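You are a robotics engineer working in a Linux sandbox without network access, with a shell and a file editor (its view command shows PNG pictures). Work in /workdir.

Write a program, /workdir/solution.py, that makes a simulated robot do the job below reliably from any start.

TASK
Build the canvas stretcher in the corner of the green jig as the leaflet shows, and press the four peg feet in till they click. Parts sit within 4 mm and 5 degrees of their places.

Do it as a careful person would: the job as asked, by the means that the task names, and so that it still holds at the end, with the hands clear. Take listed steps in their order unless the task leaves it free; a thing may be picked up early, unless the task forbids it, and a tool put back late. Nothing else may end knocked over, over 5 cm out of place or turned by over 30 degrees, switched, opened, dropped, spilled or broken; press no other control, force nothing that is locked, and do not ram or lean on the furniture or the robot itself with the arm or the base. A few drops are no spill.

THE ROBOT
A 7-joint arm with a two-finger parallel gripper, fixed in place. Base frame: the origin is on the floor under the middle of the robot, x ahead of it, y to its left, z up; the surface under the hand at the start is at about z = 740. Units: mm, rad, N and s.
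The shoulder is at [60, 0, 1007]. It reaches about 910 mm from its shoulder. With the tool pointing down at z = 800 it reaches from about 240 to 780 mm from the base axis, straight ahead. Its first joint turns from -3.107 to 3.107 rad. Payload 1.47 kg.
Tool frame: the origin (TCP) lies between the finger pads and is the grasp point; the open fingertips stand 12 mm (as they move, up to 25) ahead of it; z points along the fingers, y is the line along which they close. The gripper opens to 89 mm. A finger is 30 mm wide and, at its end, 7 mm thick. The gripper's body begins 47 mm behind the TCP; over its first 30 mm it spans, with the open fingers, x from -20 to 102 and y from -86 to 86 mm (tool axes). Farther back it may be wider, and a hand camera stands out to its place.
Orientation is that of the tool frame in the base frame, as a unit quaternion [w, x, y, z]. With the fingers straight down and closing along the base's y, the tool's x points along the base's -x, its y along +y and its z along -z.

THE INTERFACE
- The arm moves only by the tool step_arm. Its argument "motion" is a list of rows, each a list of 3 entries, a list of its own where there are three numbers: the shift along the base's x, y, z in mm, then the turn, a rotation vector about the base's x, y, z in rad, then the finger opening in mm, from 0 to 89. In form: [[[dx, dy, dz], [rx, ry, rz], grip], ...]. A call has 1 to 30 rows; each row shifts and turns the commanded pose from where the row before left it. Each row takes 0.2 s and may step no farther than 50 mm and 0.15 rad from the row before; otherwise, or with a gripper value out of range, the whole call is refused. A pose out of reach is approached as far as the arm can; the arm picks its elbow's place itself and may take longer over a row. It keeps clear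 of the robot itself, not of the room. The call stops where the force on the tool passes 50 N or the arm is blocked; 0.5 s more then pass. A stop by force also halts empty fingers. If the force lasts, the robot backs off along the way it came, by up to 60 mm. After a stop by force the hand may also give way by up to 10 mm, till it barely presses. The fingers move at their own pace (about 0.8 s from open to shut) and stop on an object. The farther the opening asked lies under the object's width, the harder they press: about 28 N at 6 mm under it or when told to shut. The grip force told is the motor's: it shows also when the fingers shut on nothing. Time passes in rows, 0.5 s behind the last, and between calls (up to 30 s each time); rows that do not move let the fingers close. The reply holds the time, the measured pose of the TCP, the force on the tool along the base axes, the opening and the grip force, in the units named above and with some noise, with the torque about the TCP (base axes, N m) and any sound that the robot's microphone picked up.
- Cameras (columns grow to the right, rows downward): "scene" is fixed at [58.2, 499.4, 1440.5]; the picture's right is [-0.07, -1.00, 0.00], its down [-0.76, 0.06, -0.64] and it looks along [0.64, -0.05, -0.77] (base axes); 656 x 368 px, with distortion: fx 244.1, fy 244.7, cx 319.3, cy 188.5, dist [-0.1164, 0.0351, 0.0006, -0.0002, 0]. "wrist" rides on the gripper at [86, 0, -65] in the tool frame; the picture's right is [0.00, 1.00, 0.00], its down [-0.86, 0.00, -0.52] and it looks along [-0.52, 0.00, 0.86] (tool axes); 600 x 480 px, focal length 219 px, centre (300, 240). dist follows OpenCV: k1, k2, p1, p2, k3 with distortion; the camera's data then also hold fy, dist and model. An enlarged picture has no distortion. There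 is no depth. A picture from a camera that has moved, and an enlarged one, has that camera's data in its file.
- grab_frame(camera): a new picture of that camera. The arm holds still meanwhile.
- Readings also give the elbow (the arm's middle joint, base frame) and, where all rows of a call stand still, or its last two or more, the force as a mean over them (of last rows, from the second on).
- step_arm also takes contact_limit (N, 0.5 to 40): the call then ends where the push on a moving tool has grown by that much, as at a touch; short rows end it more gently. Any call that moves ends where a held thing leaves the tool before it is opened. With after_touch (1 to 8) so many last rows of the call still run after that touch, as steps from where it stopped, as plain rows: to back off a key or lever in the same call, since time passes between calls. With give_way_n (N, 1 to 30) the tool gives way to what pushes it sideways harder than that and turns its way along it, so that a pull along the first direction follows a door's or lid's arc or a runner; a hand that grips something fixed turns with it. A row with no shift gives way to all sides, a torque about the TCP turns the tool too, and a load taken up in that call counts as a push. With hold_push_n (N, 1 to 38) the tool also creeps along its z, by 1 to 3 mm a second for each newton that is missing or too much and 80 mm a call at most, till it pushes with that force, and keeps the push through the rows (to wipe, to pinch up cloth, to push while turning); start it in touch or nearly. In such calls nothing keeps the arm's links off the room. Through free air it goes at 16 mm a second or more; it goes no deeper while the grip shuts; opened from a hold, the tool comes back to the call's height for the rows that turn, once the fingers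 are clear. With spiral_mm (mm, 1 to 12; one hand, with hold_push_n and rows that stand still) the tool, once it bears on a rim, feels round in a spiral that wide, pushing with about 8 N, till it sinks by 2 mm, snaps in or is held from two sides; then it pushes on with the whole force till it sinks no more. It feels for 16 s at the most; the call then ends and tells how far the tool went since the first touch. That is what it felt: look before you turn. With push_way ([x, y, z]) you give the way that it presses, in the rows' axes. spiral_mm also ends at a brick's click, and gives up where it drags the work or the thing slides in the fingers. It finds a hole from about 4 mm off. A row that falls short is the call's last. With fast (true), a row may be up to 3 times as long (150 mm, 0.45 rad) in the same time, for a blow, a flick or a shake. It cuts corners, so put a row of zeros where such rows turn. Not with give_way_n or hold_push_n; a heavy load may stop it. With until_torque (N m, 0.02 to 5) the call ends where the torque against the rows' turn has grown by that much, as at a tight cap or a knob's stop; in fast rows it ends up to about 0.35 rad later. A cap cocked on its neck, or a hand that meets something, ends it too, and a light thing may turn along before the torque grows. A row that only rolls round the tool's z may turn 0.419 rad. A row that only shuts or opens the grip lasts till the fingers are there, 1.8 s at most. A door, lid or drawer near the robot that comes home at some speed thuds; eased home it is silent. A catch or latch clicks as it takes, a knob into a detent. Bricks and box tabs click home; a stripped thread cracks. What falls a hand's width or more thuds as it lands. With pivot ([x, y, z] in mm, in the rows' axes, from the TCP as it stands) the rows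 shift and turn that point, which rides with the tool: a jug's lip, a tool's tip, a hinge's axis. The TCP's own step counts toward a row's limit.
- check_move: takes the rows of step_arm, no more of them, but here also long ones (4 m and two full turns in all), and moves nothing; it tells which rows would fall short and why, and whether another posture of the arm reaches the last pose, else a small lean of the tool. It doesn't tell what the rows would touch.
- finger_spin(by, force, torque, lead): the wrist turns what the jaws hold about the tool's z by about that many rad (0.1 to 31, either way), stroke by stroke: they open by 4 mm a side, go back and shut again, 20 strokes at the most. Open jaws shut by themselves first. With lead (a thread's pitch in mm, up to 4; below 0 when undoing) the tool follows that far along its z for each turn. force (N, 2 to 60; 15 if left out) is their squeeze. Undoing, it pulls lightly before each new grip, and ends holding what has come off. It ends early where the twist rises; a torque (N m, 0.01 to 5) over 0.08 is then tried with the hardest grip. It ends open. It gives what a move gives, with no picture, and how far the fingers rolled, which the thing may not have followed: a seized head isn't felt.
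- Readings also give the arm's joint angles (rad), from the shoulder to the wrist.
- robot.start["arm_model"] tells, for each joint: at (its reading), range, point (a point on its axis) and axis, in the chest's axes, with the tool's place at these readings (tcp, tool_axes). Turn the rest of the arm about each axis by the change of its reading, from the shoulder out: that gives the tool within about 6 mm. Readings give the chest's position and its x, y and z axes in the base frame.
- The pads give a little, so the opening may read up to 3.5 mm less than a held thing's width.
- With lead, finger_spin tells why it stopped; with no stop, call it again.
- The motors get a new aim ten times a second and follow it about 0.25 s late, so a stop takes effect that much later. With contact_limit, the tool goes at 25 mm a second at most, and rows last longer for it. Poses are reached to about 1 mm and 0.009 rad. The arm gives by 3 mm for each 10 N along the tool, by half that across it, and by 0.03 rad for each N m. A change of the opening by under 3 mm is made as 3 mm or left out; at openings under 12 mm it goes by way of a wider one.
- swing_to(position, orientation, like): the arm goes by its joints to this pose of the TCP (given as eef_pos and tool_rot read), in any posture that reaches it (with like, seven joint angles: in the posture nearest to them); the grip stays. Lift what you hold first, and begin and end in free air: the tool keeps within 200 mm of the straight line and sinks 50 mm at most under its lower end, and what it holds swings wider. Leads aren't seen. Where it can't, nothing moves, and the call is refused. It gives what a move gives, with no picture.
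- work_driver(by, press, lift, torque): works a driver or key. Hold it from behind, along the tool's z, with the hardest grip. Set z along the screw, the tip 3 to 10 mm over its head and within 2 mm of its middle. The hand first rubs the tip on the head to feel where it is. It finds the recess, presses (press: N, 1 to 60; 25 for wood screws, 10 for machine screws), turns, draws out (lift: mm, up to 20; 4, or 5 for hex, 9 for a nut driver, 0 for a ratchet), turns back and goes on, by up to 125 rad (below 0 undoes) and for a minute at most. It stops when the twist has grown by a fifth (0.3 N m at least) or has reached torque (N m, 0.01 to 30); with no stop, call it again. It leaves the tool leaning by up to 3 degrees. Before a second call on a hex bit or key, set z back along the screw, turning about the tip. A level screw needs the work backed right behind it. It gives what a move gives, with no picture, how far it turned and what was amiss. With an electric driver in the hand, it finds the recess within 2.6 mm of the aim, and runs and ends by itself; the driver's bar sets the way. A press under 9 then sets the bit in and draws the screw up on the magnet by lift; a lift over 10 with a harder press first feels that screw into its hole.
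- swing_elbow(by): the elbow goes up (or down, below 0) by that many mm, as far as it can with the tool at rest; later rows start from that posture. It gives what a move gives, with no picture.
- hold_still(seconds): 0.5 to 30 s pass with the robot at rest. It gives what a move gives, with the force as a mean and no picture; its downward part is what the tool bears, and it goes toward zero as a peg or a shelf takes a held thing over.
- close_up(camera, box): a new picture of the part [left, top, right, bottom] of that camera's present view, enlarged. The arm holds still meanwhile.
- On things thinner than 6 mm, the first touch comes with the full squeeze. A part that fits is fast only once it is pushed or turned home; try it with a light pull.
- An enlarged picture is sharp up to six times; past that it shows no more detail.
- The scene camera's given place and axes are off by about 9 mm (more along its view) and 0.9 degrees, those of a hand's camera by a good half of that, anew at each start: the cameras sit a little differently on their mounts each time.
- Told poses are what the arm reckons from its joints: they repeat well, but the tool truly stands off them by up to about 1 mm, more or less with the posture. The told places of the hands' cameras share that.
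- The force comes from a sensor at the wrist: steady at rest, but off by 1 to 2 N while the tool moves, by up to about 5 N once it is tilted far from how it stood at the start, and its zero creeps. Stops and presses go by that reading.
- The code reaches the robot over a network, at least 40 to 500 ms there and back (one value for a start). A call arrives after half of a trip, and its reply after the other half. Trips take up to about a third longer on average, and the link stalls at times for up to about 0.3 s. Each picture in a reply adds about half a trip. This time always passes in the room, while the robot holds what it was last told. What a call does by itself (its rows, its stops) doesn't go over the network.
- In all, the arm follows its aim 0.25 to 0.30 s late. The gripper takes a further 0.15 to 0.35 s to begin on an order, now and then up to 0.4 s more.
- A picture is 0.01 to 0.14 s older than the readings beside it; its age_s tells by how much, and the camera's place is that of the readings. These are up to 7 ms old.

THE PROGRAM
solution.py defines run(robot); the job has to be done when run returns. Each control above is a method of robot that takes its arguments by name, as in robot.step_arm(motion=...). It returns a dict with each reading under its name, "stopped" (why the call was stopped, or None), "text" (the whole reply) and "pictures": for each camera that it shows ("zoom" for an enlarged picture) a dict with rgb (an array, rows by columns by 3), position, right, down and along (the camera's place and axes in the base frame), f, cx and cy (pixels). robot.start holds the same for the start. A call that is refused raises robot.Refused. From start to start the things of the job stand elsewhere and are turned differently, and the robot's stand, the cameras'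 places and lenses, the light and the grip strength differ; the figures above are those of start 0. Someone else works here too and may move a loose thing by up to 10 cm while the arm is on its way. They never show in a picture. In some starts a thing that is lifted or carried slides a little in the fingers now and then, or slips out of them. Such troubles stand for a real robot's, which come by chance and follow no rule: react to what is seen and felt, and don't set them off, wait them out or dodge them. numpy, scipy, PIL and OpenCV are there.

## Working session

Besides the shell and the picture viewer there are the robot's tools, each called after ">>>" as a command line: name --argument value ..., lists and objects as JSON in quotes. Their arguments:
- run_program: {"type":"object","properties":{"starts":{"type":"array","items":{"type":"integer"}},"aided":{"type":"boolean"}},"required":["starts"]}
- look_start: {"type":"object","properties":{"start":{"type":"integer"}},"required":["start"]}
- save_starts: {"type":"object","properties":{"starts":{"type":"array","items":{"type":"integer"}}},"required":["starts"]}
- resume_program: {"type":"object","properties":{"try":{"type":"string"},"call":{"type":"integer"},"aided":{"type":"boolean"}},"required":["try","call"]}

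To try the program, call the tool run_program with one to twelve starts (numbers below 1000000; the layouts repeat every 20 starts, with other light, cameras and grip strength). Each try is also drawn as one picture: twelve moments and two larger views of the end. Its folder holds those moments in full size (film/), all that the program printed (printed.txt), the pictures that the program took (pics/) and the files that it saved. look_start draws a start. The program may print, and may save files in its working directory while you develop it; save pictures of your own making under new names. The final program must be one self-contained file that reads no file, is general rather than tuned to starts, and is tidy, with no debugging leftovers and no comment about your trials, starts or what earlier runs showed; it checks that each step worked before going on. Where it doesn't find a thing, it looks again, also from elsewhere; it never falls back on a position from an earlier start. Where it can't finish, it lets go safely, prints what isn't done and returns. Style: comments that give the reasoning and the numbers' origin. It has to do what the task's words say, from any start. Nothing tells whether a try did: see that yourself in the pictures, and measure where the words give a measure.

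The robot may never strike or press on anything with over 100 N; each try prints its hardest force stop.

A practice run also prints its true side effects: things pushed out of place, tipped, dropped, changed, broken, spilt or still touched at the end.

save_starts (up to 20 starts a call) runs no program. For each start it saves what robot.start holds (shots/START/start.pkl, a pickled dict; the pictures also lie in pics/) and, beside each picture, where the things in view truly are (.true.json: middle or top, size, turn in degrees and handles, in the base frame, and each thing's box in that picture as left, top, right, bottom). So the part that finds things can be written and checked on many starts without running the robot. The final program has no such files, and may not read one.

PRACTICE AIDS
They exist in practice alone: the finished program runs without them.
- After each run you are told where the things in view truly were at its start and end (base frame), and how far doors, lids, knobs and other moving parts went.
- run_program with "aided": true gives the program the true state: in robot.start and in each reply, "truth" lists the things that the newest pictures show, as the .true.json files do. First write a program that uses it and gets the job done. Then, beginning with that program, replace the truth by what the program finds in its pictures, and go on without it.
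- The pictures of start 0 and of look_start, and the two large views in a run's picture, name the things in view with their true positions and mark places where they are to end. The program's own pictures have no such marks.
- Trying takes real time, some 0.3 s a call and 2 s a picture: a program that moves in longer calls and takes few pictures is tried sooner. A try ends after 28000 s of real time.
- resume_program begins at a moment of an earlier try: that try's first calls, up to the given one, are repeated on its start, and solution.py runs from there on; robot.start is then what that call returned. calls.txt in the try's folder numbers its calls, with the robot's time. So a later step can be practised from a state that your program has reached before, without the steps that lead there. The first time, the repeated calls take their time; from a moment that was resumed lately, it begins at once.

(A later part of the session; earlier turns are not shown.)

```bash
cd /workdir && grep '##' runs/019*/log.txt | grep -v -E '## (carry|set_down|inspect)' | sed 's/^## //' | awk '/^CHECKPOINT/{printf "[%s] ",$2; next}{print}' | cut -c1-230
```

```text
set_up [420.4 364.5 760.6] -45.06 mount [ 3.1  1.3  6.8 -0.3 -0.   0.4] 
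survey peg f[261.2, 157.6, -11.2]/148 peg f[339.9, 161.9, -10.7]/-177 peg f[366.1, -162.7, -11.1]/-137 peg f[379.1, -45.0, -3.7]/-82 short[224.3, 3.5, -5.1]/90 short[286.1, -98.7, -4.6]/97 long [-214.1, 1.9, -4.9]/94 long [-341.0,
check_frame   jig [420.  364.2] -45.05 
[53] bring first long bar
pick_up long [-213.6, 2.9, -5.1]/94 w34/58 cost 0.0 hold [ 0.  0. 20.] lean 0
measure_held_bar [-0.2  0.  20. ] [ 1. -0.  0.]
measure_held_bar [-0.2  0.  20. ] [ 1. -0.  0.] 
check_frame 4.2,4.2,-22.8,-22.0  jig [420.1 364.2] -45.06 
[78] slide first long bar
check_frame *-0.5,-0.5,-0.3,-0.3  jig [420.2 364.2] -45.11 
slide bias -0.45 0.08 
[98] bring left short bar
pick_up short[224.1, 4.6, -5.2]/90 w34/58 cost 0.5 hold [32.  0. 20.] lean 0
measure_held_bar [-32.5   0.   19.4] [ 1. -0.  0.]
measure_held_bar [-32.5   0.   19.8] [ 1.    -0.     0.016] 
check_frame *-0.5,-0.5,-0.3,-0.3 | 4.0,5.6,-44.1,-44.1  jig [420.2 364.5] -45.09 
[121] slide left short bar
check_frame *-0.5,-0.5,-0.3,-0.3 | 1.2,0.3,-43.7,-43.7  jig [420.  364.3] -45.08 
slide bias 0.85 0.42 
[136] slide left short bar
check_frame *-0.5,-0.5,-0.3,-0.5 | -0.2,-0.5,-27.4,-27.4  jig [420.  364.6] -45.06 
slide bias 1.16 0.55 
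[153] slide left short bar
check_frame *-0.6,-0.6,-0.3,-0.4 | *-0.3,0.9,-0.6,-0.6  jig [420.1 364.9] -45.07 
slide bias 1.25 0.30 
[171] bring right short bar
pick_up short[287.0, -98.9, -5.5]/97 w34/58 cost 0.0 hold [ 0.  0. 20.] lean 0
TROUBLE in carry stopped in row 23: the held thing left the tool; the commanded pose is now the measured one
survey peg f[261.1, 157.8, -10.5]/148 peg f[339.8, 161.9, -10.2]/-175 peg f[366.3, -162.2, -11.3]/-135 peg f[378.7, -45.0, -4.6]/-84 long [-340.9, -11.4, -4.5]/94 cross[-275.5, -26.4, -4.9]/94 short[151.8, -64.4, 9.7]/16 (14s)
check_frame *-0.6,-0.6,-0.2,-0.3 | *-0.3,0.7,-0.5,-0.5  jig [420.  364.7] -45.04 
[209] bring right short bar
TROUBLE in inspect the short bar is not where it was
survey peg f[261.7, 157.1, -10.3]/148 peg f[340.0, 161.8, -10.5]/-177 peg f[365.7, -162.9, -10.6]/-135 peg f[378.6, -45.2, -4.1]/-82 short[183.7, -55.5, 5.2]/15 cross[-275.6, -26.5, -4.4]/94 long [-340.9, -10.9, -4.2]/94 (15s)
check_frame *-0.6,-0.6,-0.3,-0.4 | *-0.3,0.8,-0.2,-0.2  jig [420.1 364.6] -45.06 
[232] bring right short bar
pick_up short[184.1, -55.4, 4.6]/16 w34/58 cost 0.0 hold [ 0.  0. 20.] lean 7
measure_held_bar [ 0.1  0.  20.5] [-1.  0.  0.]
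measure_held_bar [-0.9 -0.  20.7] [-1.     0.     0.002] 
check_frame *-0.6,-0.6,-0.3,-0.4 | *-0.3,0.9,-0.4,-0.4 | -1.4,-0.9,-43.3,-43.3  jig [419.8 364.4] -45.05 
[257] slide right short bar
check_frame *-0.5,-0.5,-0.3,-0.4 | *-0.3,0.9,-0.6,-0.6 | 0.6,0.8,-42.7,-42.7  jig [419.4 364.2] -45.06 
slide bias 1.49 0.26 
[272] slide right short bar
check_frame *-0.5,-0.5,-0.3,-0.3 | *-0.3,1.0,-0.5,-0.5 | *-0.1,0.0,-0.0,-0.0  jig [420.  364.6] -45.08 
slide bias 0.93 0.21 
[290] bring cross brace
pick_up cross[-275.5, -26.3, -5.0]/94 w24/48 cost 0.0 hold [ 0.  0. 20.] lean 0
measure_held_bar [ 0.3  0.  19.3] [ 1. -0.  0.]
measure_held_bar [ 0.3  0.  19.3] [ 1. -0.  0.] 
check_frame *-0.6,-0.6,-0.3,-0.3 | *-0.3,0.8,-0.5,-0.5 | *-0.1,-0.1,-0.2,-0.2 | -1.0,-1.5,-22.6,-22.6  jig [420.  364.6] -45.05 
[316] slide cross brace
check_frame *-0.6,-0.6,-0.2,-0.4 | *-0.3,0.8,-0.5,-0.5 | *-0.1,-0.1,-0.2,-0.2 | 0.8,1.9,-22.6,-22.6  jig [419.9 364.5] -45.06 
slide bias 1.05 -0.11 
[331] slide cross brace
check_frame *-0.6,-0.6,-0.3,-0.4 | *-0.2,0.9,-0.3,-0.3 | *-0.1,-0.1,0.0,0.0 | *0.3,0.1,0.0,0.0  jig [420.1 364.7] -45.04 
slide bias 1.17 0.02 
[349] bring second long bar
pick_up long [-340.5, -11.1, -4.9]/94 w34/58 cost 0.0 hold [ 0.  0. 20.] lean 0
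measure_held_bar [ 0.5  0.  19.6] [ 1. -0.  0.]
measure_held_bar [ 0.1  0.  19.3] [ 1.    -0.     0.008] 
check_frame *-0.6,-0.6,-0.2,-0.3 | *-0.2,0.9,-0.5,-0.5 | *-0.1,-0.1,-0.2,-0.2 | *0.3,0.1,0.1,0.1 | -0.1,-0.1,-44.1,-44.5  jig [419.8 364.4] -45.03 
[373] slide second long bar
check_frame *-0.6,-0.6,-0.3,-0.4 | *-0.0,0.0,-0.4,-0.4 | *-0.1,0.2,-0.1,-0.1 | *0.3,0.2,0.1,0.1 | -0.3,-0.3,-14.3,-13.7  jig [419.9 364.6] -45.09 
slide bias 0.61 -0.00 
[391] slide second long bar
check_frame *-0.6,-0.6,-0.3,-0.3 | *0.0,-0.2,-0.4,-0.4 | *-0.1,0.3,-0.2,-0.2 | *0.3,0.1,0.1,0.1 | -0.1,-0.1,-1.6,-1.2  jig [419.9 364.7] -45.03 
slide bias 0.65 -0.01 
[409] slide second long bar
check_frame *-0.6,-0.6,-0.3,-0.4 | *0.2,0.3,-0.4,-0.4 | *-0.1,0.3,-0.1,-0.1 | *0.4,0.1,0.1,0.1 | *0.1,0.1,0.5,0.7  jig [419.8 364.7] -45.04 
slide bias 0.66 0.03 
[424] plant far left peg
pick_up peg f[262.4, 157.7, -9.4]/149 w19/41 cost 0.0 hold [-6.  0. 21.] lean 23
_aim_peg in hand [ 1.3 -0.2 19.6] [-0.93 -0.01  0.36] hole off [-0.  -0.1  0. ] 
_aim_peg in hand [ 1.  0. 20.] [-0.94 -0.01  0.35] hole off [-0.5 -0.7 -0. ] 
_aim_peg in hand [ 1.7 -0.1 19.4] [-0.93 -0.01  0.36] hole off [ 0.  -0.2  0. ] 
_aim_peg in hand [ 1.4 -0.2 19.5] [-0.93 -0.    0.36] hole off [ 0.  -0.2 -0. ] 
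_aim_peg in hand [ 2.  -0.6 19.7] [-0.93 -0.    0.36] hole off [ 0.1 -0.2  0. ] 
_aim_peg in hand [ 1.4 -0.3 19.4] [-0.93 -0.01  0.36] hole off [ 0.  -0.1  0. ] 
_aim_peg in hand [ 1.2 -0.1 20.2] [-0.93 -0.01  0.36] hole off [ 0.2 -0.2  0. ] 
TROUBLE in plant the far left peg does not find its hole
survey peg f[340.5, 162.8, -12.3]/-177 peg f[366.5, -163.4, -13.1]/-137 peg f[-113.5, 104.4, 32.2]/104 STANDS peg f[378.9, -45.3, -5.5]/-83 
check_frame *0.3,0.3,-0.3,-0.5 | *-0.2,-0.7,-0.3,-0.3 | *0.0,-0.8,-0.1,-0.1 | *-0.2,-0.8,0.2,0.2 | *-0.9,-0.9,-0.3,0.5  jig [419.6 364.7] -45.07 
[500] plant far left peg
put_aside peg foot
pick_up peg f[-113.4, 104.5, 32.1]/5 w19/41 cost 2.4 hold [-20.  -0.  19.] lean 30
TROUBLE in pick_up row 6 (row 6: the arm is stretched; short by 2.0 mm and 0.052 rad)
survey peg f[339.8, 161.9, -10.3]/-174 peg f[366.3, -162.1, -11.3]/-135 peg f[-113.5, 104.5, 32.5]/30 STANDS peg f[379.2, -45.1, -6.0]/-83 
check_frame *0.2,0.2,-0.3,-0.5 | *-0.2,-0.7,-0.3,-0.3 | *0.0,-0.9,-0.1,-0.1 | *-0.3,-0.9,0.3,0.3 | *-0.9,-0.9,0.0,0.5  jig [419.8 364.6] -45.03 
[533] plant far left peg
put_aside peg foot
pick_up peg f[-113.6, 104.7, 32.2]/-3 w19/41 cost 2.4 hold [-20.  -0.  19.] lean 30
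TROUBLE in pick_up row 7 (row 7: the arm is stretched; short by 2.0 mm and 0.07 rad)
survey peg f[-113.5, 104.6, 32.0]/8 STANDS peg f[340.5, 161.8, -10.5]/-177 peg f[366.1, -162.7, -10.4]/-135 peg f[378.6, -45.1, -3.3]/-81 
check_frame *0.2,0.2,-0.4,-0.5 | *-0.2,-0.7,-0.2,-0.2 | *0.1,-0.9,-0.1,-0.1 | *-0.3,-0.9,0.3,0.3 | *-0.9,-0.9,-0.0,0.5  jig [419.5 364.8] -45.04 
[563] plant far left peg
put_aside peg foot
pick_up peg f[-113.0, 104.5, 33.0]/-56 w19/41 cost 2.4 hold [-20.  -0.  19.] lean 30
[585] plant far left peg
pick_up peg f[-234.5, -50.0, -4.8]/5 w19/41 cost 0.0 hold [-6.  0. 21.] lean 24
_aim_peg in hand [ 0.5 -0.5 20.7] [-0.93 -0.01  0.37] hole off [ 0.3  0.2 -0. ] 
[612] press far left peg
check_frame -0.3,-0.2,-0.5,-2.1 | *-0.1,-1.2,1.3,1.3 | *0.6,-1.3,0.1,0.0 | *0.3,-1.2,1.1,1.1 | *-1.4,-1.4,0.3,0.4  jig [419.4 364.7] -45.04 
[631] slide first long bar
check_frame *-0.5,-0.5,-0.3,-0.8 | *0.0,-0.2,0.1,0.1 | *0.8,-0.4,-0.1,-0.1 | *0.4,-0.3,0.4,0.4 | *-0.4,-0.4,-0.9,0.2  jig [420.  364.5] -45.10 
slide bias -0.64 -0.07 
[647] plant far right peg
put_aside peg foot
pick_up peg f[339.9, 162.3, -10.5]/-178 w38/60 cost 1.9 hold [ 6.  5. 18.] lean 15
[672] plant far right peg
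pick_up peg f[289.8, 62.7, -4.2]/179 w19/41 cost 0.0 hold [-6.  0. 21.] lean 23
_aim_peg in hand [ 1.3 -0.9 21.6] [-0.93  0.02  0.36] hole off [-0.1 -0.6  0. ] 
_aim_peg in hand [ 1.  -0.8 22.2] [-0.93  0.01  0.36] hole off [-0.2 -0.5  0. ] 
_aim_peg in hand [ 1.3 -0.8 21.4] [-0.93  0.01  0.37] hole off [-0.2 -0.7  0. ] 
_aim_peg in hand [ 1.2 -0.8 21.4] [-0.93  0.01  0.38] hole off [-0.3 -0.8  0. ] 
_aim_peg in hand [ 2.2 -0.3 21.9] [-0.93  0.01  0.38] hole off [-0.1 -0.2  0. ] 
_aim_peg in hand [ 1.7 -0.7 21.3] [-0.92  0.    0.39] hole off [-0.  -0.6  0. ] 
_aim_peg in hand [ 1.8 -0.6 21.6] [-0.93  0.01  0.37] hole off [-0.1 -0.5  0. ] 
TROUBLE in plant the far right peg does not find its hole
survey peg f[47.5, 45.2, 9.4]/-90 peg f[366.5, -162.3, -11.4]/-137 peg f[378.8, -39.2, -4.3]/-84 
check_frame *-0.4,-0.4,-0.5,-0.9 | *-0.1,-0.1,0.1,0.1 | *0.7,-0.3,0.1,0.1 | *0.3,-0.3,0.5,0.5 | *-0.4,-0.4,-0.8,0.4  jig [420.  364.5] -45.07 
[752] plant far right peg
pick_up peg f[47.7, 45.6, 10.0]/-90 w19/41 cost 0.0 hold [-6.  0. 21.] lean 23
_aim_peg in hand [ 1.7 -0.6 20. ] [-0.94  0.01  0.35] hole off [ 0.2 -0.4  0. ] 
_aim_peg in hand [ 2.3 -0.5 20. ] [-0.94  0.01  0.35] hole off [ 0.2 -0.8  0. ] 
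_aim_peg in hand [ 2.2 -0.7 20.1] [-0.94  0.01  0.35] hole off [ 0.3 -0.9  0. ] 
_aim_peg in hand [ 3.3 -0.6 18.8] [-0.93  0.    0.36] hole off [ 0.3 -0.8  0. ] 
_aim_peg in hand [ 2.1 -0.7 20.2] [-0.94  0.01  0.34] hole off [ 0.3 -0.7  0. ] 
_aim_peg in hand [ 2.6 -0.6 19.6] [-0.94  0.    0.35] hole off [ 0.2 -0.9  0. ] 
_aim_peg in hand [ 2.7 -1.  18.9] [-0.93  0.    0.37] hole off [-0.1 -0.4  0. ] 
TROUBLE in plant the far right peg does not find its hole
survey peg f[64.2, 113.1, 27.8]/-7 peg f[366.9, -161.9, -11.8]/-135 peg f[379.8, -39.5, -6.0]/-84 
check_frame *-0.2,-0.2,-0.7,-0.8 | *-0.3,-0.1,0.1,0.1 | *0.7,-0.2,0.3,0.3 | *0.2,-0.2,0.6,0.6 | *-0.3,-0.3,-1.0,0.5  jig [420.4 364.6] -45.09 
[829] plant far right peg
pick_up peg f[64.2, 113.0, 27.7]/-7 w19/41 cost 0.0 hold [-6.  0. 21.] lean 24
_aim_peg in hand [ 1.7 -0.6 20.1] [-0.9  -0.    0.43] hole off [ 0.1 -0.1  0. ] 
[853] press far right peg
check_frame *-0.3,-0.3,-1.3,-0.6 | *-0.2,0.6,-0.2,-0.2 | *0.6,0.6,0.9,0.9 | *0.2,0.4,0.8,0.8 | *0.4,0.4,-1.1,0.7  jig [420.2 364.8] -45.04 
[871] plant near left peg
put_aside peg foot
pick_up peg f[378.8, -40.0, -4.4]/-82 w38/48 cost 2.3 hold [ 6. 12. 17.] lean 0
[896] plant near left peg
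pick_up peg f[304.7, -40.4, -4.6]/89 w19/33 cost 0.4 hold [-6.  0. 21.] lean 24
_aim_peg in hand [ 1.2 -0.1 20.4] [-0.92  0.01  0.38] hole off [-0.1  0.1  0. ] 
[922] press near left peg
check_frame *-0.3,-0.3,-1.2,-1.4 | *-0.1,-0.1,0.6,0.6 | *0.6,-0.0,0.8,0.8 | *0.2,-0.3,1.1,1.1 | *0.0,0.0,-1.4,-0.2  jig [419.7 364.6] -45.07 
[939] plant near right peg
pick_up peg f[366.7, -161.4, -11.0]/-135 w19/41 cost 0.0 hold [-6.  0. 21.] lean 24
_aim_peg in hand [ 2.5 -0.5 21.7] [-0.91 -0.    0.42] hole off [ 0.9 -0.4  0. ] 
_aim_peg in hand [ 2.3 -0.4 21.9] [-0.91 -0.    0.42] hole off [ 0.9 -0.3  0. ] 
_aim_peg in hand [ 2.6 -0.1 22.2] [-0.89  0.    0.46] hole off [ 0.9 -0.1  0. ] 
_aim_peg in hand [ 2.7 -0.1 21.6] [-0.89  0.    0.46] hole off [ 1.2 -0.1  0. ] 
_aim_peg in hand [ 2.8 -0.2 21.7] [-0.89  0.    0.45] hole off [ 1.  -0.3 -0. ] 
_aim_peg in hand [ 2.9 -0.2 22. ] [-0.89  0.    0.45] hole off [ 1.1 -0.3  0. ] 
_aim_peg in hand [ 3.1 -0.1 22. ] [-0.89  0.    0.45] hole off [ 1.1 -0.   0. ] 
TROUBLE in plant the near right peg does not find its hole
survey peg f[47.5, -0.0, 8.5]/90 
check_frame *-0.3,-0.3,-1.3,-1.3 | *-0.1,-0.1,0.5,0.5 | *0.6,0.0,0.8,0.8 | *0.2,-0.1,1.1,1.1 | 0.1,0.1,-1.6,0.2  jig [420.  364.9] -45.05 
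[1021] put_aside peg foot
pick_up peg f[47.5, -0.6, 9.7]/90 w19/41 cost 0.0 hold [ 1.  0. 18.] lean 0
[1044] slide second long bar
check_frame *-0.4,-0.4,-0.4,-0.5 | *-0.3,-0.0,-0.3,-0.3 | *0.4,0.4,-0.1,-0.1 | *0.0,0.0,0.2,0.2 | *-0.2,-0.2,0.6,0.8  jig [420.  364.7] -45.06 
slide bias 0.31 -0.05 
[1061] plant near right peg
pick_up peg f[264.4, 4.9, -4.6]/89 w19/41 cost 0.0 hold [-6.  0. 21.] lean 23
_aim_peg in hand [ 4.  -0.  20.4] [-0.92  0.    0.4 ] hole off [ 0.6 -0.3  0. ] 
[1089] press near right peg
check_frame *-0.4,-0.4,-0.5,-0.4 | *-0.3,-0.0,-0.3,-0.3 | *0.6,0.5,0.0,0.0 | *0.1,0.1,0.3,0.3 | *0.1,0.1,0.1,-1.0  jig [420.2 364.5] -45.01 
[1107] 
```

View /workdir/runs/019_start0/film.png

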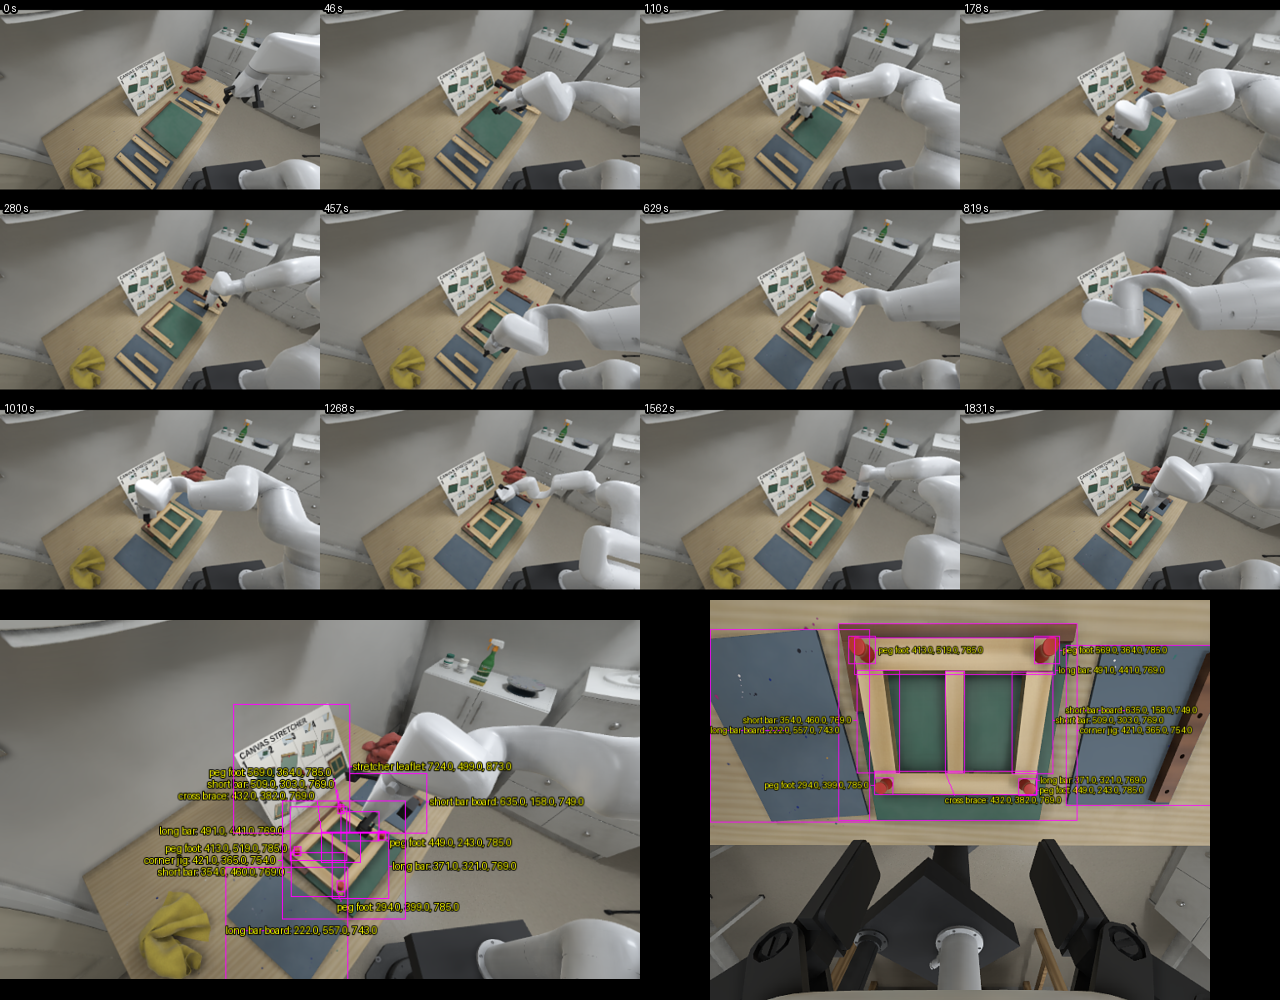

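```bash
cd /workdir && cat > tmp/lg.sh <<'EOF'
#!/bin/bash
# lg.sh RUN from to
awk -v a=$2 -v b=$3 '{n=$1+0} n>0{on=(n>=a&&n<=b)} on' /workdir/runs/$1*/log.txt | grep -v -E 'CHECKPOINT|hold_still' | sed -E "s/step_arm //; s/\{'contact_limit': ([0-9.]+)\}/c\1/; s/ q +/ /; s/\{'stopped in row ([0-9]+)'.*\}/r\1/; s/  +/ /g; s/w0.00 //; s/ [0-9]+s / /; s/\{'camera': 'wrist', //" | cut -c1-${4:-150}
EOF
chmod +x tmp/lg.sh; tmp/lg.sh 019 434 466; echo ...;  tmp/lg.sh 019 603 629
```

```text
434 swing_to -> [718.3, 283.9, 850.8] F [-0.7, -0.7, 0.5] w 41.1 [ 0.3 1.1 -0. 0.8 0.5 1.3 1.5] 
435 n1 d[ 0.2 -0.2 -33.7] g41 -> [718.8, 283.4, 818.2] F [-0.9, -0.4, 0.4] w 41.1 
436 close_up 'box': [244, 180, 344, 260]}
437 n4 d[ -0.4 1.2 -10.5] w0.04 g41 -> [718.1, 284.4, 806.7] F [-0.7, -0.3, 0.4] w 41.1 
438 n4 d[ 0.1 0.5 -3. ] g41 -> [718.2, 284.9, 802.8] F [-0.8, -0.3, 0.4] w 41.1 
439 n10 d[ 0. 0. -28.] g41 c4.0 -> [718.5, 285.1, 775.2] F [-0.6, -0.1, 0.2] w 41.1 
440 n14 d[ 0. 0. -8.] g41 c2.5 -> [718.4, 285.0, 768.7] F [-0.4, -0.2, 0.9] w 41.1 r13 TOUCH
441 n1 d[0. 0. 0.] g0 -> [718.5, 285.0, 770.0] F [-1.4, -0.6, 3.0] w 18.7 
## carry 
443 n26 d[-324.1 239.8 55.4] w1.82 g0 -> [394.2, 524.9, 824.3] F [-1.2, 2.0, 0.7] w 18.7 
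444 n2 d[ 0. 0. 23.] g0 -> [393.9, 524.5, 847.4] F [-1.0, 1.9, 0.7] w 18.7 
445 close_up 'box': [234, 256, 351, 350]}
## _aim_peg in hand [ 1.3 -0.2 19.6] [-0.93 -0.01 0.36] hole off [-0. -0.1 0. ] 
446 n5 d[ 0.5 -0.5 -31.1] w0.02 g0 -> [395.3, 524.6, 816.1] F [-1.2, 2.2, 0.8] w 18.7 
447 n4 d[-0.7 -0.3 -3. ] g0 -> [394.1, 524.5, 813.1] F [-1.4, 2.1, 0.9] w 18.7 
448 n19 d[ 0. 0. -13.] g0 c2.5 -> [394.7, 524.2, 807.1] F [-0.8, 2.2, 0.9] w 18.7 r12 TOUCH
449 n3 d[ 0. 0. 39.4] g0 -> [394.0, 524.2, 846.3] F [-1.2, 2.1, 0.8] w 18.7 
450 close_up 'box': [233, 257, 351, 352]}
## _aim_peg in hand [ 1. 0. 20.] [-0.94 -0.01 0.35] hole off [-0.5 -0.7 -0. ] 
451 n5 d[ 1.5 -0.2 -30.3] w0.01 g0 -> [395.7, 524.0, 816.1] F [-1.0, 2.2, 0.8] w 18.7 
452 n4 d[ 0.4 0.1 -3. ] g0 -> [395.6, 523.7, 812.6] F [-1.1, 2.1, 0.9] w 18.7 
453 n19 d[ 0. 0. -13.] g0 c2.5 -> [395.3, 524.1, 806.7] F [-1.4, 2.4, 0.9] w 18.7 r12 TOUCH
454 n3 d[ 0. 0. 40.] g0 -> [395.6, 523.7, 846.7] F [-1.4, 2.0, 0.7] w 18.7 
455 close_up 'box': [231, 257, 354, 356]}
## _aim_peg in hand [ 1.7 -0.1 19.4] [-0.93 -0.01 0.36] hole off [ 0. -0.2 0. ] 
456 n5 d[ -3.6 0.2 -31.1] w0.02 g0 -> [392.6, 524.0, 816.2] F [-1.3, 2.2, 0.8] w 18.7 
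457 n4 d[-0. 0.3 -3. ] g0 -> [392.7, 524.7, 812.5] F [-1.2, 2.4, 1.0] w 18.7 
458 n19 d[ 0. 0. -13.] g0 c2.5 -> [392.9, 524.5, 808.7] F [-0.9, 2.2, 1.8] w 18.7 r9 TOUCH
459 n3 d[ 0. 0. 37.4] g0 -> [392.2, 523.9, 846.3] F [-1.0, 2.2, 0.8] w 18.7 
460 close_up 'box': [235, 257, 350, 349]}
## _aim_peg in hand [ 1.4 -0.2 19.5] [-0.93 -0. 0.36] hole off [ 0. -0.2 -0. ] 
461 n5 d[ 3.3 1.8 -30.3] w0.01 g0 -> [395.6, 526.4, 815.5] F [-0.9, 1.9, 1.0] w 18.7 
462 n4 d[ 0.3 -0.3 -3. ] g0 -> [395.4, 525.5, 812.2] F [-1.3, 2.3, 0.5] w 18.7 
463 n19 d[ 0. 0. -13.] g0 c2.5 -> [395.9, 526.3, 808.5] F [-1.0, 2.2, 1.7] w 18.7 r10 TOUCH
464 n3 d[ 0. 0. 37.8] g0 -> [395.7, 525.5, 846.0] F [-1.3, 2.1, 0.9] w 18.7 
465 close_up 'box': [232, 257, 353, 354]}
## _aim_peg in hand [ 2. -0.6 19.7] [-0.93 -0. 0.36] hole off [ 0.1 -0.2 0. ] 
466 n5 d[ -2.6 -4.1 -31. ] g0 -> [393.3, 521.7, 815.3] F [-1.2, 2.1, 1.1] w 18.7 
...
603 n30 d[135.8 7.8 57.1] w2.25 g0 -> [351.4, 506.8, 832.0] F [-0.9, 1.0, 1.5] w 18.7 
604 n8 d[43.6 17.8 -7.2] w0.78 g0 -> [394.4, 524.6, 824.3] F [-1.3, 1.8, 0.7] w 18.7 
605 n2 d[ 0. 0. 23.] g0 -> [394.0, 524.2, 847.3] F [-0.8, 1.7, 1.1] w 18.7 
606 close_up 'box': [234, 256, 351, 350]}
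## _aim_peg in hand [ 0.5 -0.5 20.7] [-0.93 -0.01 0.37] hole off [ 0.3 0.2 -0. ] 
607 n5 d[ 0.9 -0.3 -30.2] w0.01 g0 -> [394.8, 524.2, 817.2] F [-1.1, 1.8, 0.9] w 18.7 
608 n4 d[-0.3 -0.2 -3. ] g0 -> [394.6, 524.0, 814.0] F [-1.0, 1.8, 1.0] w 18.7 
609 n19 d[ 0. 0. -13.] g0 c2.5 -> [394.5, 524.3, 802.2] F [-1.0, 1.9, 1.8] w 18.7 r19 TOUCH
610 n1 d[0. 0. 0.] g33 -> [394.4, 524.3, 802.1] F [-1.2, 1.9, 1.0] w 32.3 
611 n3 d[ 0. 0. 45.] g33 -> [394.8, 523.1, 846.9] F [-1.1, 1.9, 0.9] w 32.3 
## press far left peg
613 n1 d[0. 0. 0.] g0 -> [394.5, 523.6, 846.8] F [-1.0, 1.7, 0.9] w 0.0 
614 n3 d[ 0. 0. 93.4] g0 -> [394.5, 523.6, 940.1] F [-0.8, 1.8, 0.8] w 0.0 
615 swing_to -> [414.1, 518.9, 941.2] F [-0.2, -0.2, 0.1] w 0.0 [1. 0.6 0. 1.3 0. 1.2 1. ] 
616 n3 d[ -1.1 0.2 -86. ] g0 -> [411.9, 519.3, 854.8] F [0.0, -0.5, 0.1] w 0.0 
617 n30 d[ 0. 0. -30.] g0 c2.5 -> [411.5, 519.5, 830.4] F [-0.1, 0.1, 1.4] w 0.0 r26 TOUCH
618 n1 d[ 0. 0. -2.] g0 -> [411.6, 519.7, 830.3] F [-0.4, -0.3, 3.5] w 0.0 
619 n1 d[-0.1 -0.1 -2. ] g0 -> [411.9, 520.0, 830.2] F [-1.1, -0.9, 6.1] w 0.0 
620 n1 d[-0.2 -0.2 -2. ] g0 -> [412.1, 520.1, 830.1] F [-1.9, -1.8, 8.7] w 0.0 
621 n1 d[-0.4 -0.5 -2. ] g0 -> [411.9, 519.9, 830.0] F [-1.4, -1.7, 11.1] w 0.0 
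622 n1 d[-0.3 -0.5 -2. ] g0 -> [411.9, 520.1, 830.0] F [-2.0, -2.7, 13.6] w 0.0 
623 n1 d[-0.5 -0.7 -2. ] g0 -> [411.9, 520.0, 829.9] F [-2.5, -2.4, 16.1] w 0.0 
624 n1 d[-0.6 -0.6 -2. ] g0 -> [411.7, 519.6, 829.8] F [-1.2, -1.5, 16.7] w 0.0 
625 n1 d[-0.3 -0.4 -2. ] g0 -> [411.6, 520.0, 829.7] F [-1.6, -2.0, 19.3] w 0.0 
626 n1 d[-0.4 -0.5 -2. ] g0 -> [411.7, 519.5, 829.0] F [-2.4, -3.3, 21.4] w 0.0 {'heard': 'snap'} 
627 n3 d[ 2.8 3.5 42.8] g0 -> [411.8, 519.6, 855.2] F [0.0, -0.2, 0.2] w 0.0 
628 n1 d[0. 0. 0.] g89 -> [411.9, 519.4, 855.0] F [0.0, -0.2, 0.0] w 88.4 
629 swing_to -> [382.0, 326.0, 986.6] F [-0.2, 0.0, 0.5] w 88.4 [ 0.7 -0.2 0. 2.2 0. 0.9 -0. ] 
```

```bash
cd /workdir && ls && wc -l parts/* && cat build.sh
```

```text
build.sh
dev.py
lint.py
mont.py
off.py
parts
pics
py
resume.sh
runs
shots
solution.py
start0
tmp
   153 parts/1_geom.py
   227 parts/2_arm.py
   174 parts/3_things.py
   217 parts/4_vision.py
   120 parts/4_wood.py
   113 parts/4_x_pegs.py
    73 parts/4_y_fixtures.py
   289 parts/5_bench.py
   304 parts/6_hand.py
   302 parts/7_job.py
    15 parts/dev_collect.py
    26 parts/dev_fine.py
   104 parts/dev_log.py
     6 parts/dev_run.py
    69 parts/explore_lib.py
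  2192 total
#!/bin/bash
cd /workdir; cat parts/[1-9]_*.py "$@" > solution.py; python3 -c "import ast;ast.parse(open('solution.py').read())"
python3 lint.py
```

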